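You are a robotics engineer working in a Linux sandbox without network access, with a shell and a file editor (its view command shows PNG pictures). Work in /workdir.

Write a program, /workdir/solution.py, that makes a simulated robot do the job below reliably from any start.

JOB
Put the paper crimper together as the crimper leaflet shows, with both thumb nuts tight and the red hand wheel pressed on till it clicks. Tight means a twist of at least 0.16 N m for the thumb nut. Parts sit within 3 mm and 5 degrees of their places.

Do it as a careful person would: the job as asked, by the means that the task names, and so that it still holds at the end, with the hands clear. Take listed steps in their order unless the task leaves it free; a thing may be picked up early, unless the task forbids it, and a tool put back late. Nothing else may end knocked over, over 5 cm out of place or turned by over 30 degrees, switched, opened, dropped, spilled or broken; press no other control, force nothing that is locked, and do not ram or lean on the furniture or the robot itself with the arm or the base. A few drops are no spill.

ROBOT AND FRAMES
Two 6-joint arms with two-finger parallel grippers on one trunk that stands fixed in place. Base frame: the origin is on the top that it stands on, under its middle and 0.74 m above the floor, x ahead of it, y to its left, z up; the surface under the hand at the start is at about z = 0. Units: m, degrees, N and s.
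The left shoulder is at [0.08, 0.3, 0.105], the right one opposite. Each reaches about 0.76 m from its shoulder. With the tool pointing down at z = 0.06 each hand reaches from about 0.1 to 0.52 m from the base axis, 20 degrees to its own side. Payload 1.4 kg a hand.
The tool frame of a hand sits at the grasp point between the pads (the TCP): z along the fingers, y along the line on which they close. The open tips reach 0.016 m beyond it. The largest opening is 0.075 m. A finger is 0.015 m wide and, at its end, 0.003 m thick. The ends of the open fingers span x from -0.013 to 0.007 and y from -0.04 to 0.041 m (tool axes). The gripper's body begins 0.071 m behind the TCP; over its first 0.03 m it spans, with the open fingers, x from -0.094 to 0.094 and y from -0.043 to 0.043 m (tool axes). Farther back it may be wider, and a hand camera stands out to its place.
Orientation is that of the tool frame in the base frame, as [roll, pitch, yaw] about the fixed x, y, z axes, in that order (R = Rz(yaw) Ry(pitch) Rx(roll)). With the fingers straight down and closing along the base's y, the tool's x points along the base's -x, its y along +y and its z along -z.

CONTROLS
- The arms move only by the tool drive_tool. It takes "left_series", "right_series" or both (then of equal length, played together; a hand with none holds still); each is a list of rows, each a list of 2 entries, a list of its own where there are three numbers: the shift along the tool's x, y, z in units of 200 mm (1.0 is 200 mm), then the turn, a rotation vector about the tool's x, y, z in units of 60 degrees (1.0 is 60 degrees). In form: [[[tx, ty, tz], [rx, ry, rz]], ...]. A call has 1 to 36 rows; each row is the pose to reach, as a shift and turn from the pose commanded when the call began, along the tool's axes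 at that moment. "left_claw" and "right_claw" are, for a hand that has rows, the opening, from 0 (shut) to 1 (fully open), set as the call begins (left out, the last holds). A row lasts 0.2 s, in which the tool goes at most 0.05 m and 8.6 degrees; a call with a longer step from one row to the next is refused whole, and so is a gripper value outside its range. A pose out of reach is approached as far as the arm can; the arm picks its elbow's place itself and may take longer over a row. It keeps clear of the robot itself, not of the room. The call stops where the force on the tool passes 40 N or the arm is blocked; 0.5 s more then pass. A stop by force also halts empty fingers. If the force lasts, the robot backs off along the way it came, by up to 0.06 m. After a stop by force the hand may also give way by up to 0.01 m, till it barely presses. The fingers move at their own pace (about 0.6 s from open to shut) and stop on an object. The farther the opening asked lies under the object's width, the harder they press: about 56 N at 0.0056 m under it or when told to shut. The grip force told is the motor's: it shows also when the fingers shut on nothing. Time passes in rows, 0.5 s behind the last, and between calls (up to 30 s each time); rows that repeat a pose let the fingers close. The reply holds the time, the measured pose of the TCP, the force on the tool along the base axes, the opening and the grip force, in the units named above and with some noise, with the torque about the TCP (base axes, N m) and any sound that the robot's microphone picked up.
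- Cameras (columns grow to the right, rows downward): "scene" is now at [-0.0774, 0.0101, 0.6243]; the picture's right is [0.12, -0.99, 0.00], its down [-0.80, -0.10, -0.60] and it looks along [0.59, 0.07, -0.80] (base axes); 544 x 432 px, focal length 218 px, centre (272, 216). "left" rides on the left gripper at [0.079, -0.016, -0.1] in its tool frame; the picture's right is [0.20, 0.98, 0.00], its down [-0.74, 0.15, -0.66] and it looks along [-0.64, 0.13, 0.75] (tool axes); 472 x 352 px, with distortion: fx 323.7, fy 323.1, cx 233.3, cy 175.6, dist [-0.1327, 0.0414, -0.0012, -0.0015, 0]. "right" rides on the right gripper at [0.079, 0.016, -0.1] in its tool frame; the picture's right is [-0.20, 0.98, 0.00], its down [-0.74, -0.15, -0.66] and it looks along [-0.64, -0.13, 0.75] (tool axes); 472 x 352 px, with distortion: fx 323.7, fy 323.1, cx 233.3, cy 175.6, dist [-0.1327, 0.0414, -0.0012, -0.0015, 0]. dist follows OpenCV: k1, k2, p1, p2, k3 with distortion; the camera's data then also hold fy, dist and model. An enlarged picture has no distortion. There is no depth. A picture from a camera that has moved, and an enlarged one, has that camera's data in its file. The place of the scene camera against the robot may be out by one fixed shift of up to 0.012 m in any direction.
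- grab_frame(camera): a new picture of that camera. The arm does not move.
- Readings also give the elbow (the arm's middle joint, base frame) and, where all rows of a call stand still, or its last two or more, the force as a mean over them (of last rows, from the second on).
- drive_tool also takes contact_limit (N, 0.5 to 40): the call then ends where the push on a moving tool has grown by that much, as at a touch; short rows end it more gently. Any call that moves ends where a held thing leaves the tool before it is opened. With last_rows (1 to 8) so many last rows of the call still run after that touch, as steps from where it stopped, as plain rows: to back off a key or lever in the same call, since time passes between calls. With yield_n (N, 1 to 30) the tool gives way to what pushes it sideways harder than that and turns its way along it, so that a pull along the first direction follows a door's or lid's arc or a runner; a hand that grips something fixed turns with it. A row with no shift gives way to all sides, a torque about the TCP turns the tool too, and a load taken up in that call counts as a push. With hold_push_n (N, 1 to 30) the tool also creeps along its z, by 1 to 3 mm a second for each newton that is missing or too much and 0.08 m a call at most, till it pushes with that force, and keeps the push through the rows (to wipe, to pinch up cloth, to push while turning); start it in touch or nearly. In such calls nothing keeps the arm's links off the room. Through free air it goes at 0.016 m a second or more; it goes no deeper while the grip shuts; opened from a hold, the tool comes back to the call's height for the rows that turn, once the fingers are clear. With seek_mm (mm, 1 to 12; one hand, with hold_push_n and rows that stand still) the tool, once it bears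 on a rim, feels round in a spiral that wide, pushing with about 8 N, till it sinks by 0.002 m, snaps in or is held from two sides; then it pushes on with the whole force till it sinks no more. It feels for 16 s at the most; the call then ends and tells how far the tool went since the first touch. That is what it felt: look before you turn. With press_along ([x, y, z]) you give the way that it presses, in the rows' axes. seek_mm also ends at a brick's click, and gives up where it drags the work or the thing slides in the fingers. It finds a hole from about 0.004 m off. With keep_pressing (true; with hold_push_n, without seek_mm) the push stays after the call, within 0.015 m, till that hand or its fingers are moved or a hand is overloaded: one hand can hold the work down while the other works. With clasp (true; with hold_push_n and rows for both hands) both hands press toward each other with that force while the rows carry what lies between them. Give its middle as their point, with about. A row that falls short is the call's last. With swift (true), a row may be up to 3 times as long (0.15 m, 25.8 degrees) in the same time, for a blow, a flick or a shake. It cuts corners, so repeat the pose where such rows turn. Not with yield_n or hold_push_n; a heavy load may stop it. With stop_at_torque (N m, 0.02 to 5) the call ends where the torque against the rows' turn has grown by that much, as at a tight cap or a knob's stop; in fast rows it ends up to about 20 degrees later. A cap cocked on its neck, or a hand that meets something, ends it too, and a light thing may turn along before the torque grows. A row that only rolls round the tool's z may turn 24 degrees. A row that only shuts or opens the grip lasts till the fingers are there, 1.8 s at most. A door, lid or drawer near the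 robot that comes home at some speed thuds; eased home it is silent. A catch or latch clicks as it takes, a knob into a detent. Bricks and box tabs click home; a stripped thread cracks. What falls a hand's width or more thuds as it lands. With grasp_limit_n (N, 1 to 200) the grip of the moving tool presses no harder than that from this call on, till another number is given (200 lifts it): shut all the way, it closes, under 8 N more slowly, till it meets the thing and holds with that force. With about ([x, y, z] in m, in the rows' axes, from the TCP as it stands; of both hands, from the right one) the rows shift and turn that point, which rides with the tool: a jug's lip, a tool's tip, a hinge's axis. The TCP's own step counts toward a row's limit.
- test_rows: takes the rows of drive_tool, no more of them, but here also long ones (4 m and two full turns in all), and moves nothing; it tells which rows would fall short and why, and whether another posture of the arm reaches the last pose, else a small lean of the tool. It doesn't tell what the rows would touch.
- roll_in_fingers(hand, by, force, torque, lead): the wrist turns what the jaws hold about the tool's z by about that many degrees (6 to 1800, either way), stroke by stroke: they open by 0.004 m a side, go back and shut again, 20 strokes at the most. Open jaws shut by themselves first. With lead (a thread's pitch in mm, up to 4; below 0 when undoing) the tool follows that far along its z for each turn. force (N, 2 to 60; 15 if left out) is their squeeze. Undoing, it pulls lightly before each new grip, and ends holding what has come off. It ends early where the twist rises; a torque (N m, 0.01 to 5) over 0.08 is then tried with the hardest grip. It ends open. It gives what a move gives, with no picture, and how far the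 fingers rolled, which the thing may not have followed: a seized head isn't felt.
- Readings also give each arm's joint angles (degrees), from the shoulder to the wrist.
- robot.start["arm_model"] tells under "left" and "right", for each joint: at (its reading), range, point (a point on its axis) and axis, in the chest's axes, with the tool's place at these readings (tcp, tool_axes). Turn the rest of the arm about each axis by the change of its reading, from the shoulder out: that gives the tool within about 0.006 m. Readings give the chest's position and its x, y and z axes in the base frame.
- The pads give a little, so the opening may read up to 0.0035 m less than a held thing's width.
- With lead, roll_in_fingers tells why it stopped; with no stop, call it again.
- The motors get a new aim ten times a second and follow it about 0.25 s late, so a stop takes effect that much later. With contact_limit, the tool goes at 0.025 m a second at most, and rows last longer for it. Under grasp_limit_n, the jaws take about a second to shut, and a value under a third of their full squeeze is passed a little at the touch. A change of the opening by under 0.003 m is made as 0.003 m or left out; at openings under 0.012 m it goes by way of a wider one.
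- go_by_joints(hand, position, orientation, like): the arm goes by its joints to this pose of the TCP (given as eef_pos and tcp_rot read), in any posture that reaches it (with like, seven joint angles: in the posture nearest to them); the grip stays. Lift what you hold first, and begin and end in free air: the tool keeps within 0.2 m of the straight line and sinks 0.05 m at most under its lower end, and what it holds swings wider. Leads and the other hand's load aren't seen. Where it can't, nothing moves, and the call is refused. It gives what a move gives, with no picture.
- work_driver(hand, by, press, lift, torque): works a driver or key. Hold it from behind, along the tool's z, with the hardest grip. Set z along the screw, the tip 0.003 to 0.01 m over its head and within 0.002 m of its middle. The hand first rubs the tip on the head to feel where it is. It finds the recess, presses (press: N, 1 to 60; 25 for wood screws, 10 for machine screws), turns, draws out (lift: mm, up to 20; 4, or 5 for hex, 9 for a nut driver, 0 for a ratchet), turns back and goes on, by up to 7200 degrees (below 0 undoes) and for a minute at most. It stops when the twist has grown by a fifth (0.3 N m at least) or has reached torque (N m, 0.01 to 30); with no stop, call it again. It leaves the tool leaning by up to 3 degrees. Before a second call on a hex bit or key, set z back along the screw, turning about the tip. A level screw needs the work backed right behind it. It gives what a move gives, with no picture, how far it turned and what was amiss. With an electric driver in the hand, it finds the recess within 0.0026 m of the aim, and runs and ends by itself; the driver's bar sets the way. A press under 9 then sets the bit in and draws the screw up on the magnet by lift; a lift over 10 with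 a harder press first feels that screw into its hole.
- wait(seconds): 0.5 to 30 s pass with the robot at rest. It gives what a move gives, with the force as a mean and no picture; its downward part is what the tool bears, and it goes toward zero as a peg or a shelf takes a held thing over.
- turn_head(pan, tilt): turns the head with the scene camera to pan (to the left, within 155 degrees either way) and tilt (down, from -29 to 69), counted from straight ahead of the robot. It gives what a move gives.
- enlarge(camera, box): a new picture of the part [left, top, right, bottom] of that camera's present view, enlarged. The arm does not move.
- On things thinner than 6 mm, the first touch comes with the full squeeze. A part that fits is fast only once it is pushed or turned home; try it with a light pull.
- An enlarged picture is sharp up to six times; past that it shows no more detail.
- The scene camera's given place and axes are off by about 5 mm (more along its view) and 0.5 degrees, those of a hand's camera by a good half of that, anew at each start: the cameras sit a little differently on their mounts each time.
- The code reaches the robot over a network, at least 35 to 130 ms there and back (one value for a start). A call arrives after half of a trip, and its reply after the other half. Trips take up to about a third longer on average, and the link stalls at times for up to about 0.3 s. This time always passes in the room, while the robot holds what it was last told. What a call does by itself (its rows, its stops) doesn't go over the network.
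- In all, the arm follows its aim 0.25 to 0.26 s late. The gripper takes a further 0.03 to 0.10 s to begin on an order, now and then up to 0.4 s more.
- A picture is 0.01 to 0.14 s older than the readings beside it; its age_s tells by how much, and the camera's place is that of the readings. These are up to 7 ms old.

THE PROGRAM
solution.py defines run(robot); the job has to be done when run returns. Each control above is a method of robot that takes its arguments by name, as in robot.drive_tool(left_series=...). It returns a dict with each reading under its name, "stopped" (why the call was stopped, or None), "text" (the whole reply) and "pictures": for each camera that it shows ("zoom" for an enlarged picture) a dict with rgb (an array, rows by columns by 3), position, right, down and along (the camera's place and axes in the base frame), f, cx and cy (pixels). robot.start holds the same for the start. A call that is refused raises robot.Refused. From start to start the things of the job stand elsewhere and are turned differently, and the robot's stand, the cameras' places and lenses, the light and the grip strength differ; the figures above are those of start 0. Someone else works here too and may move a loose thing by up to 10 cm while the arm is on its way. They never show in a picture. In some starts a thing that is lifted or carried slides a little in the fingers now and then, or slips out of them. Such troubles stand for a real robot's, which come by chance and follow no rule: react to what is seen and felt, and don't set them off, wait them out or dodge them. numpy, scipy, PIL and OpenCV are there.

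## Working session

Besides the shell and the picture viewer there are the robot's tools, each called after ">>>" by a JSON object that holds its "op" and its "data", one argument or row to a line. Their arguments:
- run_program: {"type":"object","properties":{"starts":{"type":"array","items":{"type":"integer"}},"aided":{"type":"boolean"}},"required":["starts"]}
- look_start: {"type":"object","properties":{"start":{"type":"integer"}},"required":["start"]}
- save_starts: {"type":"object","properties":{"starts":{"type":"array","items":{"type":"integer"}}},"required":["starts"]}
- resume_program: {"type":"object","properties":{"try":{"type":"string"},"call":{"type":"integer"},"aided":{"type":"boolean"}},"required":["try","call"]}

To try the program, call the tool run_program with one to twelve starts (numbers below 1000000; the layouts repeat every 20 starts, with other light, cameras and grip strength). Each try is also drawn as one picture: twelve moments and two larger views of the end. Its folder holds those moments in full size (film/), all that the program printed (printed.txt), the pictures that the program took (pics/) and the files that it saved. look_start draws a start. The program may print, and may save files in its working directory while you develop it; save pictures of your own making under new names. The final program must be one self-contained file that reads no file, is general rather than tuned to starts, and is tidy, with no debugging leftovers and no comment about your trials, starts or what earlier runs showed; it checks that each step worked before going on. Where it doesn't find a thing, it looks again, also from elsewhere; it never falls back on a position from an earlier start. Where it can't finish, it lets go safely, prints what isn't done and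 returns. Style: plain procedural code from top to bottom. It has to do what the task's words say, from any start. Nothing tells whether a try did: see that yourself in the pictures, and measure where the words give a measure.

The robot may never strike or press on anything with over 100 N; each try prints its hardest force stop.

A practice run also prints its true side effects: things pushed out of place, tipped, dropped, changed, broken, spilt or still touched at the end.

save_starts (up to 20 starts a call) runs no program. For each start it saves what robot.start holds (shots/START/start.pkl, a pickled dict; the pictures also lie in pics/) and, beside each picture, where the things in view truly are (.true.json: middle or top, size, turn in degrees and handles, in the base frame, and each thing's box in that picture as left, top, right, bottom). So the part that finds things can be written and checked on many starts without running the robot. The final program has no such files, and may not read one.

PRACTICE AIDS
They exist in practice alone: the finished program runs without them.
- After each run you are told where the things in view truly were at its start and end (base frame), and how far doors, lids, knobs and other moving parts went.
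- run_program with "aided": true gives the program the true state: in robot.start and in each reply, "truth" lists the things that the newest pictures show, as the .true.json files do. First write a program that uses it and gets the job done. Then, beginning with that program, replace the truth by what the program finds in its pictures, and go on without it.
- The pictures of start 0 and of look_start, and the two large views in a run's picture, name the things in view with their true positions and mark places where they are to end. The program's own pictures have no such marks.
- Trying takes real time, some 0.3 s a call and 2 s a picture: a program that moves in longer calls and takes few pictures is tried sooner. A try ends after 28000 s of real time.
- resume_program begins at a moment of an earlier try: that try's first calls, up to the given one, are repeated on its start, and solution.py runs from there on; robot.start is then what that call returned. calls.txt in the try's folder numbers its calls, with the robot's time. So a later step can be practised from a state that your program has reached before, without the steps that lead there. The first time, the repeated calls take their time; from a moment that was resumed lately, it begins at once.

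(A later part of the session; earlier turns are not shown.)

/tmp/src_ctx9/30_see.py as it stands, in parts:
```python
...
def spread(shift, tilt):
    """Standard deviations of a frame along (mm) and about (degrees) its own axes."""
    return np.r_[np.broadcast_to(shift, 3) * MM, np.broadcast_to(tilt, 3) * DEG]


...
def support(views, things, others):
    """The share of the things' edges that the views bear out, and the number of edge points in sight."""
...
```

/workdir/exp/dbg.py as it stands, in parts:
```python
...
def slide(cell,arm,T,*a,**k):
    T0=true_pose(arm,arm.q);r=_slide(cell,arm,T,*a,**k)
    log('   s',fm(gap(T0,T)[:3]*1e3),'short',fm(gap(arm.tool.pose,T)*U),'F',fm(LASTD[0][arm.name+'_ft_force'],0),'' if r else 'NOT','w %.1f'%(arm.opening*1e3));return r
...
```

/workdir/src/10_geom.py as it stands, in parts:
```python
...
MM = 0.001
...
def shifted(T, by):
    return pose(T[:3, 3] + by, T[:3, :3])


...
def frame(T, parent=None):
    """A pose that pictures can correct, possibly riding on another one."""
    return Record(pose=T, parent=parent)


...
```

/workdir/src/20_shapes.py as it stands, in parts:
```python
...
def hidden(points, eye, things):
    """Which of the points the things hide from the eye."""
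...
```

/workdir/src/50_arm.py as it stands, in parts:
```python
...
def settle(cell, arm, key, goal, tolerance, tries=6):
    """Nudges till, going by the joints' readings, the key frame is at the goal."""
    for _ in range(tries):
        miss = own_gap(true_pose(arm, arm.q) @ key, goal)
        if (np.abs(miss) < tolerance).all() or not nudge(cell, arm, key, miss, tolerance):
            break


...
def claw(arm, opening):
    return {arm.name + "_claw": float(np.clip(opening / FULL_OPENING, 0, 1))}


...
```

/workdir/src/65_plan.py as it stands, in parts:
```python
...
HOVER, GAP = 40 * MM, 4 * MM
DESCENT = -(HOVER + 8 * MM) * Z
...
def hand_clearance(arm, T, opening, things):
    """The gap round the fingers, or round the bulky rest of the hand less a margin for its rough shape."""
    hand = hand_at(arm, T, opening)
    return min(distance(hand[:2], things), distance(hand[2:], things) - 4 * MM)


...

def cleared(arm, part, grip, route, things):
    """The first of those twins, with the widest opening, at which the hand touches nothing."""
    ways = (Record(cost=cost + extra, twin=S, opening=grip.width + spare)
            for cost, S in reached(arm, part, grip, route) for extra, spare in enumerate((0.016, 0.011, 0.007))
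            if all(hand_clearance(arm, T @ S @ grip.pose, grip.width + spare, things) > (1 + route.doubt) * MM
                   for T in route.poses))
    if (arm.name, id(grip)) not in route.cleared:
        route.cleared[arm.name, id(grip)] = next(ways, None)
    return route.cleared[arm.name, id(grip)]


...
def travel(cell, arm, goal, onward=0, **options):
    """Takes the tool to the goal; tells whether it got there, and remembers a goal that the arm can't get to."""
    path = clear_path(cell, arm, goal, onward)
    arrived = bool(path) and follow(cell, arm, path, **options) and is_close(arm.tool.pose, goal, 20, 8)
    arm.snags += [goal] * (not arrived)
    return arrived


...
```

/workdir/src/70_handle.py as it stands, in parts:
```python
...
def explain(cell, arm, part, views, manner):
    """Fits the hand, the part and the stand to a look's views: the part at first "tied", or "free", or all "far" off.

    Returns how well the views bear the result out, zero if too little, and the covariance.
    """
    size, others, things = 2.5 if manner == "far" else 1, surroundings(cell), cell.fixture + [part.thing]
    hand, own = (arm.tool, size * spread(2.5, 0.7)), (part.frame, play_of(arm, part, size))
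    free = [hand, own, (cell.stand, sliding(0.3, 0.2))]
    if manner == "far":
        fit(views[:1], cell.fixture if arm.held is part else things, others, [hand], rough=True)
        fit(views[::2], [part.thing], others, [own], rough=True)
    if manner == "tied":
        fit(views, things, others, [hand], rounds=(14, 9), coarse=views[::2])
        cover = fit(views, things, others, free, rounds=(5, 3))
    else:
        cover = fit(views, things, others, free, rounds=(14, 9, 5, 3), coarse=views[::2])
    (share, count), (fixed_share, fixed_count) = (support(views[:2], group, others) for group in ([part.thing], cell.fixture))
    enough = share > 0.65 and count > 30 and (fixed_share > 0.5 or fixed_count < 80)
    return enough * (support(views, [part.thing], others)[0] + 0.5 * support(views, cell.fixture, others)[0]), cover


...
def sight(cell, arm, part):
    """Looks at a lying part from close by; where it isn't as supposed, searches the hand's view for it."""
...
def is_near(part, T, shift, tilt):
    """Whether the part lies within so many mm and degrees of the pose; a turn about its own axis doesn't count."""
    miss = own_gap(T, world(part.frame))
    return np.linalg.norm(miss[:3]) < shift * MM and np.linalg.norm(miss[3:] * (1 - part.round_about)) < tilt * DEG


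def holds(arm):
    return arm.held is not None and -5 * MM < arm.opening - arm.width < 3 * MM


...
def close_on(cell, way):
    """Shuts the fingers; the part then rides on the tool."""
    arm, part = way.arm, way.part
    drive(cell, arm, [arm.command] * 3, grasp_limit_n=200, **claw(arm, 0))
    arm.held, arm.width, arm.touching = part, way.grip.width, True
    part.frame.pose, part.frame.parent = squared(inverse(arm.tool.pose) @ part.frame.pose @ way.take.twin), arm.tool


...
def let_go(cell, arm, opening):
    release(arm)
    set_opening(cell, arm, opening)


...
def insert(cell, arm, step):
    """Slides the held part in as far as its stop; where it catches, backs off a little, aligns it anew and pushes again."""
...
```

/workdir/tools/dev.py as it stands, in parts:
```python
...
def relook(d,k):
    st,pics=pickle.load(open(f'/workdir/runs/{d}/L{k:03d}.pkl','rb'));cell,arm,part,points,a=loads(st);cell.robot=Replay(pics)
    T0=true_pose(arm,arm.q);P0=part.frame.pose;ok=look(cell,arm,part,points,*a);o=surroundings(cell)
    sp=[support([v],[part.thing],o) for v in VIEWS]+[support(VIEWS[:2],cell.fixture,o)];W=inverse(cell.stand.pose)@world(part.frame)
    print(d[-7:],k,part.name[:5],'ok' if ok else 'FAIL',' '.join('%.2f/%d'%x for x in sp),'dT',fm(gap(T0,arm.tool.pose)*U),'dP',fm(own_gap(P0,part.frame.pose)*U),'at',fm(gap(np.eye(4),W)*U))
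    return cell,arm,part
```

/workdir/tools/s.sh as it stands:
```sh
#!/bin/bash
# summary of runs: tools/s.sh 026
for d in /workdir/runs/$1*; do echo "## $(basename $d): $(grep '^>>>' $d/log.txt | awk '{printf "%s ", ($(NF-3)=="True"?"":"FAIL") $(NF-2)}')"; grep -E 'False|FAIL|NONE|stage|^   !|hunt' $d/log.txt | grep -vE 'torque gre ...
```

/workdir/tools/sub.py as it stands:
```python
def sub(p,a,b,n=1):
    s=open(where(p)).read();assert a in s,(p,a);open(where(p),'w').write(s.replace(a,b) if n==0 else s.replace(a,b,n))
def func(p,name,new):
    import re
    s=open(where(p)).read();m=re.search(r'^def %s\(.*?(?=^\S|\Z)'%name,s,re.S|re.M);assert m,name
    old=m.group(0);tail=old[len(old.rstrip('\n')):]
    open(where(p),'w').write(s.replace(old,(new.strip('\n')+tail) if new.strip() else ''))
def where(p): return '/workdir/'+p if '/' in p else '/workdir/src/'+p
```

```bash
cd /workdir && export OMP_NUM_THREADS=1 OPENBLAS_NUM_THREADS=1; cat > /tmp/ed.py <<'EOF'
exec(open('/workdir/tools/sub.py').read())
H='70_handle.py'
sub(H,'''    enough = share > 0.65 and count > 30''','''    if count <= 30 and arm.held is not part:
        share, count = support(views, [part.thing], others)
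    enough = share > 0.65 and count > 30''')
func(H,'take','''def descend(cell, way, hold):
    """Comes down on the part in stages, looking at it from each; tells whether the fingers got round it."""
    arm, part = way.arm, way.part
    for rise in (0.35 * HOVER, 0, None):
        if not (sight(cell, arm, part) and is_near(part, way.start, 9, 8)):
            return False
        if rise is not None and not slide(cell, arm, shifted(part.frame.pose @ hold, rise * Z)):
            return False
    settle(cell, arm, np.eye(4), part.frame.pose @ hold, spread((1.5, 1.5, 1.2), 2.5), 3)
    return True


def take(cell, way):
    """Grips the part; tells whether the hand holds it. A grip that fails with the part in its place is not tried again."""
    arm, part, hold = way.arm, way.part, way.take.twin @ way.grip.pose
    if not travel(cell, arm, shifted(way.start @ hold, HOVER * Z), DESCENT, **claw(arm, way.take.opening)):
        return False
    if descend(cell, way, hold):
        close_on(cell, way)
        if holds(arm):
            return True
        let_go(cell, arm, way.take.opening)
        arm.touching = part.known = False
    if not part.known or is_near(part, way.start, 9, 8):
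        arm.snags.append(way.start @ hold)
    return False
''')
P='65_plan.py'
func(P,'cleared','''def cleared(arm, part, grip, route, things):
    """The first of those twins, with the widest opening, at which the hand touches nothing."""
    ways = (Record(cost=cost + extra + 5 * is_blind(arm, route, S @ grip.pose, things), twin=S, opening=grip.width + spare)
            for cost, S in reached(arm, part, grip, route) for extra, spare in enumerate((0.016, 0.011, 0.007))
            if all(hand_clearance(arm, T @ S @ grip.pose, grip.width + spare, things) > (1 + route.doubt) * MM
                   for T in route.poses))
    if (arm.name, id(grip)) not in route.cleared:
        route.cleared[arm.name, id(grip)] = next(ways, None)
    return route.cleared[arm.name, id(grip)]
''')
sub(P,'def cleared(','''def is_blind(arm, route, hold, things):
    """Whether something stands between the hand's camera and a lying part."""
    T = route.poses[0]
    return not route.fine and hidden(T[None, :3, 3], (T @ hold @ arm.camera.pose)[:3, 3], things)[0]


def cleared(''')
EOF
python3 /tmp/ed.py; ./mk.sh e0; N=4 timeout 570 python3 tools/plan_test.py 13 1 10 16 4 18 2>&1 | grep -v roller; python3 -c "
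import sys;sys.path.insert(0,'tools')
from dev import *
relook('039_start33',26);relook('039_start26',37);relook('039_start35',38)"
```

```text
  13 driving roll l c2.3 w27 -90/25>-90/25 op 16 16 t0
  13 left pressur l c2.3 w14 -109/15>0/15 op 16 16 t2
  13 right pressu l c11.8 w14 -119/18>-180/-20 op 16 16 t1
  1 driving roll l c2.6 w27 -90/25>-90/25 op 16 16 t0
  1 left pressur l c3.3 w14 -87/15>-0/15 op 16 16 t2
  1 right pressu r c9.9 w14 47/17>30/55 op 11 16 t19 stage [-50 120 30]
  1 right pressu r c3.4 w14 30/15>-0/15 op 16 16 t0
  10 driving roll r c3.1 w27 90/25>90/25 op 16 16 t0
  10 left pressur r c3.5 w14 155/-8>-0/30 op 16 16 t1
  10 right pressu r c4.0 w14 62/-3>-0/35 op 16 16 t1
  16 driving roll l c2.7 w27 -90/25>-90/25 op 16 16 t0
  16 left pressur l c3.0 w14 -128/15>-0/15 op 16 16 t1
  16 right pressu r c3.7 w14 -42/-13>-0/25 op 16 16 t0
  4 driving roll l c2.6 w27 -90/25>-90/25 op 16 16 t0
  4 left pressur l c3.3 w14 -139/15>0/15 op 16 16 t1
  4 right pressu r c2.3 w14 -52/15>0/15 op 16 16 t0
  18 driving roll l c2.3 w27 -90/25>-90/25 op 16 16 t0
  18 left pressur l c3.1 w14 0/15>0/15 op 16 16 t1
  18 right pressu r c2.7 w14 0/20>0/20 op 16 16 t0
start33 26 press ok 0.00/0 0.00/0 0.90/113 0.87/278 dT [-0.1 0.4 -0.6 0.1 0.1 -0.0] dP [-0.1 -0.0 0.0 0.1 -0.1 0.0] at [-3.2 -116.5 27.7 -20.6 34.4 58.5]
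start26 37 press FAIL 0.00/0 0.00/0 0.36/133 0.96/14 dT [0.0 0.0 0.0 0.0 0.0 0.0] dP [0.0 0.0 0.0 0.0 0.0 0.0] at [-0.8 -57.0 99.9 -0.5 0.9 179.6]
start35 38 press FAIL 0.00/0 0.00/0 0.59/123 0.37/4 dT [0.0 0.0 0.0 0.0 0.0 0.0] dP [0.0 0.0 0.0 0.0 0.0 0.0] at [1.1 -55.6 98.9 0.3 -0.7 -180.0]
```

>>> {"op": "run_program", "data": {
  "starts": [53,21,22,24,27,28,29,30]
}}

```text
start 53: the program ran to its end; ended at 1145 s after 1099 calls; force stops 0; side effects: none; picture: runs/040_start53/film.png
truly, at the start (base frame, m): driving roller middle [0.215, 0.19, 0.024], turned 9.0 degrees; idler roller middle [0.277, 0.196, 0.024], turned -7.0 degrees; pressure block middle [0.174, 0.108, 0.023], turned -19.0 degrees; pressure block middle [0.25, -0.12, 0.022], turned -29.0 degrees; bridge plate middle [0.313, -0.186, 0.023], turned -90.0 degrees; thumb nut middle [0.371, -0.206, 0.017], turned -14.0 degrees; thumb nut middle [0.391, -0.164, 0.017], turned 177.0 degrees; hand wheel middle [0.354, 0.186, 0.03], turned -180.0 degrees; crimper leaflet middle [0.533, -0.01, 0.133], turned -88.0 degrees; crimper project board middle [0.287, 0.0, 0.014], turned -90.0 degrees; purple scrapbook album middle [0.567, 0.575, 0.048], turned -95.0 degrees; crimper stand middle [0.255, 0.0, 0.064], turned -90.0 degrees; red twine spool middle [0.627, -0.53, 0.04], turned 90.0 degrees; grey scrapbook album middle [0.567, 0.575, 0.016], turned -87.0 degrees; green twine spool middle [0.587, -0.61, 0.04], turned 90.0 degrees
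truly, at the end (base frame, m): driving roller middle [0.255, -0.009, 0.046], turned 0.0 degrees; idler roller middle [0.254, 0.001, 0.073], turned 0.0 degrees; pressure block middle [0.255, 0.056, 0.091], turned 90.0 degrees; pressure block middle [0.255, -0.055, 0.091], turned -91.0 degrees; bridge plate middle [0.255, 0.0, 0.107], turned -90.0 degrees; thumb nut middle [0.272, 0.055, 0.117], turned 5.0 degrees; thumb nut middle [0.237, -0.055, 0.117], turned 172.0 degrees; hand wheel middle [0.254, -0.076, 0.046], turned 180.0 degrees; purple scrapbook album middle [0.567, 0.575, 0.048], turned -95.0 degrees; grey scrapbook album middle [0.567, 0.575, 0.016], turned -87.0 degrees; green twine spool middle [0.587, -0.61, 0.04], turned 90.0 degrees; red twine spool middle [0.627, -0.53, 0.04], turned 90.0 degrees; crimper stand middle [0.255, 0.0, 0.064], turned -90.0 degrees; crimper project board middle [0.287, 0.0, 0.014], turned -90.0 degrees
The crimper is put together.

start 21: the program ran to its end; ended at 1117 s after 977 calls; force stops 0; side effects: none; picture: runs/040_start21/film.png
truly, at the start (base frame, m): driving roller middle [0.265, 0.19, 0.024], turned 11.0 degrees; idler roller middle [0.327, 0.196, 0.024], turned -5.0 degrees; pressure block middle [0.309, -0.119, 0.022], turned 137.0 degrees; pressure block middle [0.223, -0.131, 0.023], turned -177.0 degrees; bridge plate middle [0.363, -0.186, 0.023], turned -90.0 degrees; thumb nut middle [0.429, -0.119, 0.017], turned 165.0 degrees; thumb nut middle [0.393, -0.008, 0.017], turned 139.0 degrees; hand wheel middle [0.404, 0.186, 0.03], turned -180.0 degrees; crimper leaflet middle [0.579, -0.055, 0.133], turned -89.0 degrees; crimper stand middle [0.305, 0.0, 0.064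], turned -90.0 degrees; crimper project board middle [0.337, 0.0, 0.014], turned -90.0 degrees; purple scrapbook album middle [0.617, 0.575, 0.048], turned -95.0 degrees; grey scrapbook album middle [0.617, 0.575, 0.016], turned -87.0 degrees; red twine spool middle [0.677, -0.53, 0.04], turned 90.0 degrees; green twine spool middle [0.637, -0.61, 0.04], turned 90.0 degrees
truly, at the end (base frame, m): driving roller middle [0.305, -0.01, 0.046], turned 180.0 degrees; idler roller middle [0.305, 0.0, 0.073], turned 180.0 degrees; pressure block middle [0.305, -0.056, 0.091], turned 90.0 degrees; pressure block middle [0.305, 0.055, 0.091], turned -90.0 degrees; bridge plate middle [0.305, 0.001, 0.107], turned -90.0 degrees; thumb nut middle [0.288, -0.055, 0.117], turned 146.0 degrees; thumb nut middle [0.322, 0.055, 0.117], turned 126.0 degrees; hand wheel middle [0.304, -0.077, 0.046], turned 180.0 degrees; purple scrapbook album middle [0.617, 0.575, 0.048], turned -95.0 degrees; grey scrapbook album middle [0.617, 0.575, 0.016], turned -87.0 degrees; green twine spool middle [0.637, -0.61, 0.04], turned 90.0 degrees; red twine spool middle [0.677, -0.53, 0.04], turned 90.0 degrees; crimper stand middle [0.305, 0.0, 0.064], turned -90.0 degrees; crimper project board middle [0.337, 0.0, 0.014], turned -90.0 degrees
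The crimper is put together.

start 22: the program ran to its end; ended at 1116 s after 1014 calls; force stops 0; side effects: none; picture: runs/040_start22/film.png
truly, at the start (base frame, m): driving roller middle [0.265, 0.14, 0.024], turned 12.0 degrees; idler roller middle [0.327, 0.146, 0.024], turned -3.0 degrees; pressure block middle [0.308, -0.212, 0.023], turned -19.0 degrees; pressure block middle [0.221, -0.277, 0.023], turned -74.0 degrees; bridge plate middle [0.363, -0.236, 0.023], turned -90.0 degrees; thumb nut middle [0.386, -0.023, 0.017], turned 142.0 degrees; thumb nut middle [0.449, -0.084, 0.017], turned 99.0 degrees; hand wheel middle [0.404, 0.136, 0.03], turned -180.0 degrees; crimper project board middle [0.337, -0.05, 0.014], turned -90.0 degrees; crimper stand middle [0.305, -0.05, 0.064], turned -90.0 degrees; crimper leaflet middle [0.587, -0.039, 0.133], turned -91.0 degrees; purple scrapbook album middle [0.617, 0.525, 0.048], turned -95.0 degrees; grey scrapbook album middle [0.617, 0.525, 0.016], turned -87.0 degrees; red twine spool middle [0.677, -0.58, 0.04], turned 90.0 degrees; green twine spool middle [0.637, -0.66, 0.04], turned 90.0 degrees
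truly, at the end (base frame, m): driving roller middle [0.305, -0.059, 0.046], turned 180.0 degrees; idler roller middle [0.305, -0.049, 0.073], turned 0.0 degrees; pressure block middle [0.305, 0.005, 0.091], turned -90.0 degrees; pressure block middle [0.304, -0.105, 0.091], turned 90.0 degrees; bridge plate middle [0.305, -0.05, 0.107], turned -90.0 degrees; thumb nut middle [0.322, 0.005, 0.117], turned 156.0 degrees; thumb nut middle [0.288, -0.104, 0.117], turned 49.0 degrees; hand wheel middle [0.304, -0.126, 0.046], turned 180.0 degrees; purple scrapbook album middle [0.617, 0.525, 0.048], turned -95.0 degrees; grey scrapbook album middle [0.617, 0.525, 0.016], turned -87.0 degrees; crimper stand middle [0.305, -0.05, 0.064], turned -90.0 degrees; crimper project board middle [0.337, -0.05, 0.014], turned -90.0 degrees; green twine spool middle [0.637, -0.66, 0.04], turned 90.0 degrees; red twine spool middle [0.677, -0.58, 0.04], turned 90.0 degrees
The crimper is put together.

start 24: the program ran to its end; ended at 1106 s after 1048 calls; force stops 0; side effects: none; picture: runs/040_start24/film.png
truly, at the start (base frame, m): driving roller middle [0.265, 0.19, 0.024], turned 11.0 degrees; idler roller middle [0.327, 0.196, 0.024], turned -5.0 degrees; pressure block middle [0.202, -0.122, 0.013], turned 131.0 degrees; pressure block middle [0.246, -0.201, 0.024], turned -144.0 degrees; bridge plate middle [0.363, -0.186, 0.023], turned -90.0 degrees; thumb nut middle [0.446, 0.046, 0.017], turned -80.0 degrees; thumb nut middle [0.434, -0.156, 0.017], turned -99.0 degrees; hand wheel middle [0.404, 0.186, 0.03], turned -180.0 degrees; crimper leaflet middle [0.584, 0.051, 0.133], turned -92.0 degrees; crimper stand middle [0.305,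 0.0, 0.064], turned -90.0 degrees; crimper project board middle [0.337, 0.0, 0.014], turned -90.0 degrees; purple scrapbook album middle [0.617, 0.575, 0.048], turned -95.0 degrees; grey scrapbook album middle [0.617, 0.575, 0.016], turned -87.0 degrees; red twine spool middle [0.677, -0.53, 0.04], turned 90.0 degrees; green twine spool middle [0.637, -0.61, 0.04], turned 90.0 degrees
truly, at the end (base frame, m): driving roller middle [0.305, -0.009, 0.046], turned -180.0 degrees; idler roller middle [0.305, 0.001, 0.073], turned -180.0 degrees; pressure block middle [0.305, -0.055, 0.091], turned 90.0 degrees; pressure block middle [0.305, 0.055, 0.091], turned -91.0 degrees; bridge plate middle [0.305, 0.0, 0.107], turned -90.0 degrees; thumb nut middle [0.322, 0.055, 0.117], turned -127.0 degrees; thumb nut middle [0.288, -0.055, 0.117], turned -90.0 degrees; hand wheel middle [0.305, -0.076, 0.046], turned -180.0 degrees; purple scrapbook album middle [0.617, 0.575, 0.048], turned -95.0 degrees; grey scrapbook album middle [0.617, 0.575, 0.016], turned -87.0 degrees; green twine spool middle [0.637, -0.61, 0.04], turned 90.0 degrees; crimper stand middle [0.305, 0.0, 0.064], turned -90.0 degrees; red twine spool middle [0.677, -0.53, 0.04], turned 90.0 degrees; crimper project board middle [0.337, 0.0, 0.014], turned -90.0 degrees
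The crimper is put together.

start 27: the program ran to its end; ended at 1108 s after 948 calls; force stops 0; side effects: none; picture: runs/040_start27/film.png
truly, at the start (base frame, m): driving roller middle [0.265, 0.19, 0.024], turned 12.0 degrees; idler roller middle [0.327, 0.196, 0.024], turned -4.0 degrees; pressure block middle [0.22, -0.171, 0.023], turned -99.0 degrees; pressure block middle [0.307, -0.152, 0.023], turned 146.0 degrees; bridge plate middle [0.363, -0.186, 0.023], turned -90.0 degrees; thumb nut middle [0.417, -0.193, 0.017], turned -167.0 degrees; thumb nut middle [0.434, 0.027, 0.017], turned -147.0 degrees; hand wheel middle [0.404, 0.186, 0.03], turned -180.0 degrees; crimper leaflet middle [0.59, 0.065, 0.133], turned -90.0 degrees; crimper stand middle [0.305, 0.0, 0.064], turned -90.0 degrees; crimper project board middle [0.337, 0.0, 0.014], turned -90.0 degrees; purple scrapbook album middle [0.617, 0.575, 0.048], turned -95.0 degrees; grey scrapbook album middle [0.617, 0.575, 0.016], turned -87.0 degrees; red twine spool middle [0.677, -0.53, 0.04], turned 90.0 degrees; green twine spool middle [0.637, -0.61, 0.04], turned 90.0 degrees
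truly, at the end (base frame, m): driving roller middle [0.305, -0.009, 0.046], turned 180.0 degrees; idler roller middle [0.305, 0.001, 0.073], turned 0.0 degrees; pressure block middle [0.305, 0.055, 0.091], turned -90.0 degrees; pressure block middle [0.305, -0.054, 0.091], turned 90.0 degrees; bridge plate middle [0.305, 0.0, 0.107], turned -90.0 degrees; thumb nut middle [0.288, -0.055, 0.117], turned 163.0 degrees; thumb nut middle [0.322, 0.055, 0.117], turned 176.0 degrees; hand wheel middle [0.305, -0.076, 0.046], turned 180.0 degrees; purple scrapbook album middle [0.617, 0.575, 0.048], turned -95.0 degrees; grey scrapbook album middle [0.617, 0.575, 0.016], turned -87.0 degrees; green twine spool middle [0.637, -0.61, 0.04], turned 90.0 degrees; crimper stand middle [0.305, 0.0, 0.064], turned -90.0 degrees; red twine spool middle [0.677, -0.53, 0.04], turned 90.0 degrees; crimper project board middle [0.337, 0.0, 0.014], turned -90.0 degrees
The crimper is put together.

start 28: the program ran to its end; ended at 1056 s after 962 calls; force stops 0; side effects: none; picture: runs/040_start28/film.png
truly, at the start (base frame, m): driving roller middle [0.265, 0.19, 0.024], turned 10.0 degrees; idler roller middle [0.327, 0.196, 0.024], turned -5.0 degrees; pressure block middle [0.227, -0.156, 0.023], turned -17.0 degrees; pressure block middle [0.224, -0.071, 0.023], turned 29.0 degrees; bridge plate middle [0.363, -0.186, 0.023], turned -90.0 degrees; thumb nut middle [0.446, -0.114, 0.017], turned 22.0 degrees; thumb nut middle [0.438, -0.008, 0.017], turned 16.0 degrees; hand wheel middle [0.404, 0.186, 0.03], turned -180.0 degrees; crimper stand middle [0.305, 0.0, 0.064], turned -90.0 degrees; crimper project board middle [0.337, 0.0, 0.014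], turned -90.0 degrees; crimper leaflet middle [0.589, 0.005, 0.133], turned -89.0 degrees; purple scrapbook album middle [0.617, 0.575, 0.048], turned -95.0 degrees; grey scrapbook album middle [0.617, 0.575, 0.016], turned -87.0 degrees; red twine spool middle [0.677, -0.53, 0.04], turned 90.0 degrees; green twine spool middle [0.637, -0.61, 0.04], turned 90.0 degrees
truly, at the end (base frame, m): driving roller middle [0.305, -0.009, 0.046], turned 180.0 degrees; idler roller middle [0.304, 0.001, 0.073], turned 0.0 degrees; pressure block middle [0.304, -0.054, 0.091], turned -90.0 degrees; pressure block middle [0.305, 0.055, 0.091], turned 90.0 degrees; bridge plate middle [0.306, 0.001, 0.107], turned -90.0 degrees; thumb nut middle [0.288, -0.055, 0.117], turned 2.0 degrees; thumb nut middle [0.322, 0.055, 0.117], turned 1.0 degrees; hand wheel middle [0.305, -0.076, 0.046], turned 180.0 degrees; purple scrapbook album middle [0.617, 0.575, 0.048], turned -95.0 degrees; grey scrapbook album middle [0.617, 0.575, 0.016], turned -87.0 degrees; green twine spool middle [0.637, -0.61, 0.04], turned 90.0 degrees; red twine spool middle [0.677, -0.53, 0.04], turned 90.0 degrees; crimper stand middle [0.305, 0.0, 0.064], turned -90.0 degrees; crimper project board middle [0.337, 0.0, 0.014], turned -90.0 degrees
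The crimper is put together.

start 29: the program ran to its end; ended at 1024 s after 901 calls; force stops 0; side effects: none; picture: runs/040_start29/film.png
truly, at the start (base frame, m): driving roller middle [0.265, 0.19, 0.024], turned 10.0 degrees; idler roller middle [0.327, 0.196, 0.024], turned -8.0 degrees; pressure block middle [0.202, 0.003, 0.013], turned 4.0 degrees; pressure block middle [0.203, -0.225, 0.013], turned -76.0 degrees; bridge plate middle [0.363, -0.186, 0.023], turned -90.0 degrees; thumb nut middle [0.403, -0.034, 0.017], turned -38.0 degrees; thumb nut middle [0.451, -0.218, 0.017], turned -9.0 degrees; hand wheel middle [0.404, 0.186, 0.03], turned -180.0 degrees; crimper stand middle [0.305, 0.0, 0.064], turned -90.0 degrees; crimper project board middle [0.337, 0.0, 0.014], turned -90.0 degrees; crimper leaflet middle [0.59, 0.023, 0.133], turned -90.0 degrees; purple scrapbook album middle [0.617, 0.575, 0.048], turned -95.0 degrees; grey scrapbook album middle [0.617, 0.575, 0.016], turned -87.0 degrees; red twine spool middle [0.677, -0.53, 0.04], turned 90.0 degrees; green twine spool middle [0.637, -0.61, 0.04], turned 90.0 degrees
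truly, at the end (base frame, m): driving roller middle [0.305, -0.009, 0.046], turned 0.0 degrees; idler roller middle [0.304, 0.001, 0.073], turned 0.0 degrees; pressure block middle [0.305, 0.054, 0.091], turned 90.0 degrees; pressure block middle [0.304, -0.054, 0.091], turned -91.0 degrees; bridge plate middle [0.304, -0.001, 0.107], turned -90.0 degrees; thumb nut middle [0.288, -0.055, 0.117], turned -82.0 degrees; thumb nut middle [0.322, 0.055, 0.117], turned 11.0 degrees; hand wheel middle [0.305, -0.076, 0.046], turned 0.0 degrees; purple scrapbook album middle [0.617, 0.575, 0.048], turned -95.0 degrees; grey scrapbook album middle [0.617, 0.575, 0.016], turned -87.0 degrees; green twine spool middle [0.637, -0.61, 0.04], turned 90.0 degrees; red twine spool middle [0.677, -0.53, 0.04], turned 90.0 degrees; crimper stand middle [0.305, 0.0, 0.064], turned -90.0 degrees; crimper project board middle [0.337, 0.0, 0.014], turned -90.0 degrees
The crimper is put together.

start 30: the program ran to its end; ended at 1098 s after 1003 calls; force stops 0; side effects: none; picture: runs/040_start30/film.png
truly, at the start (base frame, m): driving roller middle [0.265, 0.09, 0.024], turned 11.0 degrees; idler roller middle [0.327, 0.096, 0.024], turned -6.0 degrees; pressure block middle [0.191, -0.22, 0.012], turned 65.0 degrees; pressure block middle [0.284, -0.283, 0.022], turned 152.0 degrees; bridge plate middle [0.363, -0.286, 0.023], turned -90.0 degrees; thumb nut middle [0.379, -0.103, 0.017], turned 48.0 degrees; thumb nut middle [0.416, -0.166, 0.017], turned -134.0 degrees; hand wheel middle [0.404, 0.086, 0.03], turned -180.0 degrees; crimper leaflet middle [0.583, -0.176, 0.133], turned -89.0 degrees; crimper project board middle [0.337, -0.1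, 0.014], turned -90.0 degrees; crimper stand middle [0.305, -0.1, 0.064], turned -90.0 degrees; purple scrapbook album middle [0.617, 0.475, 0.048], turned -95.0 degrees; grey scrapbook album middle [0.617, 0.475, 0.016], turned -87.0 degrees
truly, at the end (base frame, m): driving roller middle [0.305, -0.109, 0.046], turned 0.0 degrees; idler roller middle [0.304, -0.099, 0.073], turned 0.0 degrees; pressure block middle [0.305, -0.044, 0.091], turned -91.0 degrees; pressure block middle [0.305, -0.154, 0.091], turned 90.0 degrees; bridge plate middle [0.305, -0.101, 0.107], turned -91.0 degrees; thumb nut middle [0.287, -0.155, 0.117], turned 163.0 degrees; thumb nut middle [0.322, -0.045, 0.117], turned -163.0 degrees; hand wheel middle [0.304, -0.176, 0.046], turned 180.0 degrees; crimper stand middle [0.305, -0.1, 0.064], turned -90.0 degrees; crimper project board middle [0.337, -0.1, 0.014], turned -90.0 degrees; purple scrapbook album middle [0.617, 0.475, 0.048], turned -95.0 degrees; grey scrapbook album middle [0.617, 0.475, 0.016], turned -87.0 degrees; crimper leaflet middle [0.583, -0.176, 0.133], turned -89.0 degrees
The crimper is put together.
```

```bash
cd /workdir; tools/s.sh 040 170 40 | grep -v -E 'restate|heard: snap'; for d in runs/040*; do echo $d $(grep -E '^> (twist|screw)' $d/log.txt | grep -B2 screw | grep twist | awk 'NR%2==1{print $8, $11}' | tr -d ']' | tr '\n' ' ') restates $(grep -c restate $d/log.txt) rev $(grep review $d/log.txt | grep -o -E '(drivi|idler|bridg) [0-9.]+' | sort -k2 | head -1); done; cp solution.py /tmp/solution_040.py; cp -r src /tmp/src_040
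```

```text
## 040_start21: c123 c183 c323 c470 c544 c696 c854 c972 
 L16 c195 press FAIL sup 0.11/174 0.13/174 0.15/194 0.48/237 dT [0.0 0.0 0.0 0.0 0.0 0.0] dP [0.0 0.0 0.0 0.0 0.0 0.0] at [-82.2 -131.3 29.4 0.0 0.0 93.3]
> locate_hand c196 False cpu0
> search c198 pressure block False [9 -128 29 0 -0 95] cpu1
> take c198 False cpu3
> choose c205 left pressure block stage[-150 -120 20 0 -0 90] right c6.3 w14 85/33>90/-5 op 16 16 from [-69 -58 28 31 29 -91] cpu28
> choose c329 right pressure block stage[-11 200 30 0 -0 30] right c10.7 w14 47/17>30/55 op 11 16 from [6 -115 29 -16 36 45] cpu19
## 040_start22: c122 c206 c291 c376 c458 c681 c898 c1009 
## 040_start24: c147 c204 c282 c348 c461 c631 c809 c1043 
> take c216 False cpu1
## 040_start27: c119 c203 c284 c356 c422 c650 c851 c943 
## 040_start28: c118 c177 c261 c374 c435 c634 c837 c957 
## 040_start29: c115 c178 c258 c331 c391 c587 c727 c896 
## 040_start30: c139 c202 c274 c342 c408 c568 c874 c998 
> choose c573 right thumb nut stage[129 -20 17 0 -0 -0] right c8.6 w26 -75/-10>105/-10 op 11 16 from [73 -3 17 0 -0 -0] cpu113
## 040_start53: c130 c198 c263 c391 c506 c651 c892 c1094 
runs/040_start21 3.1 0.42 3.5 0.57 restates 1 rev drivi 0.97
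runs/040_start22 3.1 0.51 2.9 0.51 restates 1 rev idler 0.97
runs/040_start24 2.9 0.45 1.5 0.18 restates 0 rev idler 0.97
runs/040_start27 3.5 0.54 4.0 0.67 restates 4 rev drivi 0.97
runs/040_start28 2.7 0.38 2.5 0.35 restates 1 rev drivi 0.98
runs/040_start29 2.5 0.32 2.2 0.31 restates 0 rev drivi 0.97
runs/040_start30 3.0 0.45 4.5 0.65 restates 2 rev drivi 0.98
runs/040_start53 2.9 0.41 3.4 0.56 restates 1 rev drivi 0.96
```

View /workdir/runs/040_start30/film.png

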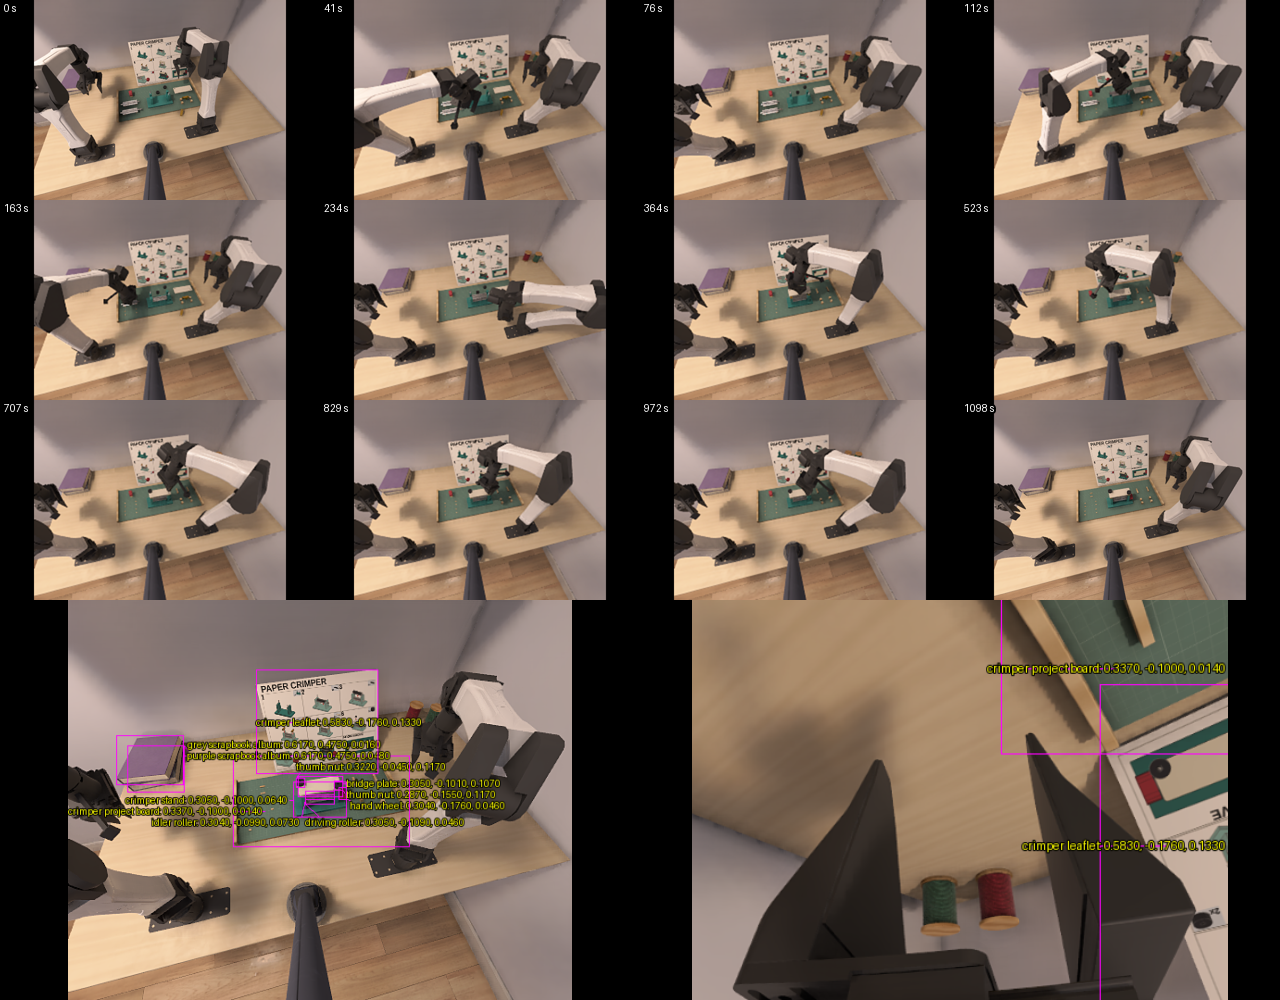

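```bash
cd /workdir && for s in 24 29 28; do echo == $s; grep -E '^> (twist|screw)|^ L.*thumb' runs/040_start$s/log.txt | grep -B12 screw | cut -c1-200 | sed 's/sup //; s/ dT.*at/ at/; s/cpu.*//' ; done
```

```text
== 24
> twist c602 h-0.3 to 41 lag 0.3  M[0.08 0.04 0.07] F[1 -0 1] w24.1 
> twist c604 h-0.3 to 29 lag 0.1  M[0.05 -0.03 -0.01] F[1 -1 1] w24.1 
> twist c606 h-0.3 to 17 lag 0.5  M[0.22 -0.03 0.11] F[-2 -0 1] w24.1 
> twist c608 h-0.3 to 5 lag 0.6  M[0.02 -0.19 0.04] F[-1 0 -0] w24.1 
> twist c610 h-0.3 to -7 lag 0.5  M[-0.07 -0.17 0.07] F[-2 1 0] w24.1 
> twist c612 h-0.3 to -19 lag 0.8  M[-0.03 -0.12 0.06] F[-3 2 0] w24.1 
> twist c614 h-0.3 to -31 lag 1.3  M[0.10 -0.16 0.19] F[-0 -0 0] w24.1 
> twist c616 h-0.3 to -43 lag 2.2  M[0.07 -0.08 0.24] F[-2 0 -0] w24.1 
> twist c618 h-0.3 to -55 lag 2.8  M[-0.06 -0.31 0.53] F[-5 1 -0] w24.1 
> twist c620 h-0.3 to -67 lag 2.9  M[0.06 -0.19 0.45] F[-4 -0 -0] w24.4 
> twist c622 h0.0 to -64 lag 0.1  M[-0.03 0.01 0.06] F[1 0 -0] w41.5 
 L54 c625 thumb ok 0.95/109 0.83/109 0.00/0 0.94/281 at [16.8 56.6 117.0 -0.2 -0.2 -30.0]
> screw c625 True 
--
> twist c780 h-0.3 to -31 lag -0.0  M[0.18 0.04 -0.02] F[-0 -0 -0] w24.1 
> twist c782 h-0.3 to -43 lag 0.4  M[0.01 0.00 0.02] F[0 -1 0] w24.1 
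> twist c784 h-0.3 to -55 lag 0.5  M[0.18 0.00 0.07] F[-0 -3 0] w24.1 
> twist c786 h-0.3 to -67 lag 0.7  M[-0.23 0.20 0.09] F[0 0 -0] w24.1 
> twist c788 h-0.3 to -79 lag 0.8  M[-0.22 0.10 0.17] F[-0 -1 0] w24.1 
> twist c790 h0.0 to 65 lag 0.3  M[-0.02 -0.04 -0.04] F[-1 -1 -1] w42.0 
> twist c792 h-0.3 to 53 lag 1.8  M[-0.01 -0.07 0.16] F[-1 -1 -1] w24.4 
> twist c794 h-0.3 to 41 lag 1.9  M[0.01 0.09 0.21] F[-0 -1 -0] w24.4 
> twist c796 h-0.3 to 29 lag 2.3  M[-0.02 0.28 0.33] F[2 0 -0] w24.6 
> twist c798 h-0.3 to 17 lag 1.5  M[0.17 -0.18 0.18] F[2 0 0] w24.1 
> twist c800 h0.0 to 19 lag 0.2  M[0.04 -0.05 -0.01] F[-1 1 -2] w42.0 
 L68 c803 thumb ok 0.94/108 0.95/108 0.00/0 0.80/497 at [-17.3 -56.0 117.1 -0.2 0.1 59.9]
> screw c803 True 
== 29
> twist c557 h-0.3 to -75 lag 0.2  M[-0.22 0.09 0.04] F[0 -1 1] w24.5 
> twist c559 h0.0 to 45 lag 0.1  M[-0.08 -0.02 -0.05] F[3 3 2] w41.4 
 L49 c562 thumb ok 0.97/108 0.91/108 0.89/10 0.92/196 at [16.8 55.4 116.8 -0.1 -0.1 75.0]
> twist c564 h-0.5 to 33 lag 0.9  M[-0.16 -0.01 0.06] F[5 6 5] w24.5 
> twist c566 h-0.5 to 21 lag 0.5  M[0.07 -0.10 0.07] F[2 2 2] w24.5 
> twist c568 h-0.5 to 9 lag 0.6  M[-0.02 0.25 0.10] F[2 1 2] w24.5 
> twist c570 h-0.5 to -3 lag 1.3  M[0.10 0.03 0.19] F[-3 -5 -0] w24.5 
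> twist c572 h-0.5 to -15 lag 1.7  M[-0.03 0.09 0.23] F[2 2 2] w24.5 
> twist c574 h-0.5 to -27 lag 2.5  M[0.05 0.12 0.38] F[2 2 1] w24.5 
> twist c576 h-0.5 to -39 lag 2.5  M[-0.04 -0.10 0.32] F[0 -1 -0] w24.5 
> twist c578 h0.0 to -36 lag -0.4  M[0.03 0.03 -0.06] F[-0 -0 -0] w41.8 
 L50 c581 thumb ok 0.96/108 0.95/108 0.99/92 0.93/117 at [16.4 54.9 116.8 0.1 0.4 75.2]
> screw c581 True 
--
> twist c697 h1.2 to 90 lag 0.1  M[-0.02 0.01 -0.03] F[2 0 -1] w42.1 
> twist c699 h0.9 to -84 lag 0.2  M[-0.23 0.24 0.06] F[-1 0 -1] w24.5 
> twist c701 h0.7 to 90 lag 0.1  M[0.00 -0.03 -0.03] F[-0 1 -0] w41.4 
> twist c703 h0.4 to -84 lag 0.6  M[-0.01 0.03 0.06] F[-1 1 0] w24.8 
> twist c705 h0.2 to 90 lag 0.2  M[0.01 -0.06 -0.02] F[-3 -2 -2] w41.8 
 L62 c708 thumb ok 0.98/108 0.92/108 0.30/4 0.83/336 at [-16.2 -56.4 117.4 -0.3 0.1 45.1]
> twist c710 h0.1 to -84 lag 2.4  M[-0.06 0.04 0.30] F[1 0 -0] w24.1 
> twist c712 h0.0 to 90 lag 0.3  M[0.01 0.02 -0.01] F[0 -0 -0] w42.1 
> twist c714 h-0.3 to 78 lag 2.2  M[-0.17 -0.04 0.21] F[0 2 0] w24.5 
> twist c716 h-0.3 to 66 lag 2.2  M[-0.12 -0.10 0.31] F[4 3 3] w23.8 
> twist c718 h0.0 to 68 lag 0.3  M[0.08 -0.03 0.03] F[-2 -1 -2] w41.8 
 L63 c721 thumb ok 0.95/108 0.89/108 0.83/24 0.85/309 at [-17.3 -54.5 116.0 -0.1 -0.1 45.1]
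> screw c721 True 
== 28
> twist c605 h-0.3 to 10 lag 0.4  M[-0.34 -0.09 0.02] F[0 1 0] w24.0 
> twist c607 h-0.3 to -2 lag 0.5  M[-0.25 -0.03 0.06] F[1 -1 0] w24.0 
> twist c609 h-0.3 to -14 lag 0.1  M[0.16 -0.18 -0.03] F[-0 -1 0] w24.0 
> twist c611 h-0.3 to -26 lag 0.6  M[0.27 -0.11 0.06] F[0 -1 -1] w24.0 
> twist c613 h-0.3 to -38 lag 0.7  M[0.24 -0.03 0.13] F[-1 -1 -1] w24.0 
> twist c615 h-0.3 to -50 lag 0.9  M[0.10 -0.23 0.13] F[-3 1 -0] w24.0 
> twist c617 h-0.3 to -62 lag 1.9  M[0.10 -0.21 0.24] F[-4 -0 0] w23.8 
> twist c619 h-0.3 to -74 lag 2.5  M[0.27 0.15 0.28] F[-1 -2 -0] w23.8 
> twist c621 h0.0 to 70 lag 0.2  M[-0.02 0.03 -0.03] F[-2 2 -2] w41.8 
> twist c623 h-0.3 to 58 lag 2.7  M[-0.07 -0.11 0.38] F[-0 -1 -0] w24.4 
> twist c625 h0.0 to 61 lag 0.1  M[0.01 0.02 0.01] F[2 -2 1] w41.5 
 L54 c628 thumb ok 1.00/108 0.97/108 1.00/110 0.92/123 at [16.5 54.8 116.6 0.3 0.3 -29.9]
> screw c628 True 
--
> twist c808 h-0.6 to 78 lag 0.7  M[-0.10 -0.03 0.05] F[0 0 2] w24.6 
> twist c810 h-0.6 to 66 lag 0.4  M[-0.03 -0.06 0.00] F[0 2 1] w24.4 
> twist c812 h-0.6 to 54 lag 0.4  M[-0.01 0.04 0.12] F[2 1 1] w24.4 
> twist c814 h-0.6 to 42 lag 0.4  M[0.06 -0.09 0.04] F[1 2 0] w24.4 
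> twist c816 h-0.6 to 30 lag 0.6  M[0.08 -0.08 0.05] F[0 1 1] w24.4 
> twist c818 h-0.6 to 18 lag 1.0  M[-0.01 -0.07 0.12] F[0 0 -0] w24.4 
> twist c820 h-0.6 to 6 lag 1.0  M[0.10 0.28 0.16] F[1 -2 -0] w24.4 
> twist c822 h-0.6 to -6 lag 1.5  M[-0.15 -0.09 0.16] F[-1 -0 0] w24.4 
> twist c824 h-0.6 to -18 lag 2.4  M[0.07 -0.24 0.35] F[-2 -2 0] w24.4 
> twist c826 h-0.6 to -30 lag 2.5  M[0.26 -0.09 0.35] F[-1 -3 1] w23.8 
> twist c828 h0.0 to -27 lag 0.2  M[-0.04 -0.03 -0.02] F[-1 -1 -0] w41.8 
 L67 c831 thumb ok 0.99/108 1.00/108 1.00/96 0.93/263 at [-18.1 -55.1 117.2 -0.1 0.5 44.9]
> screw c831 True 
```

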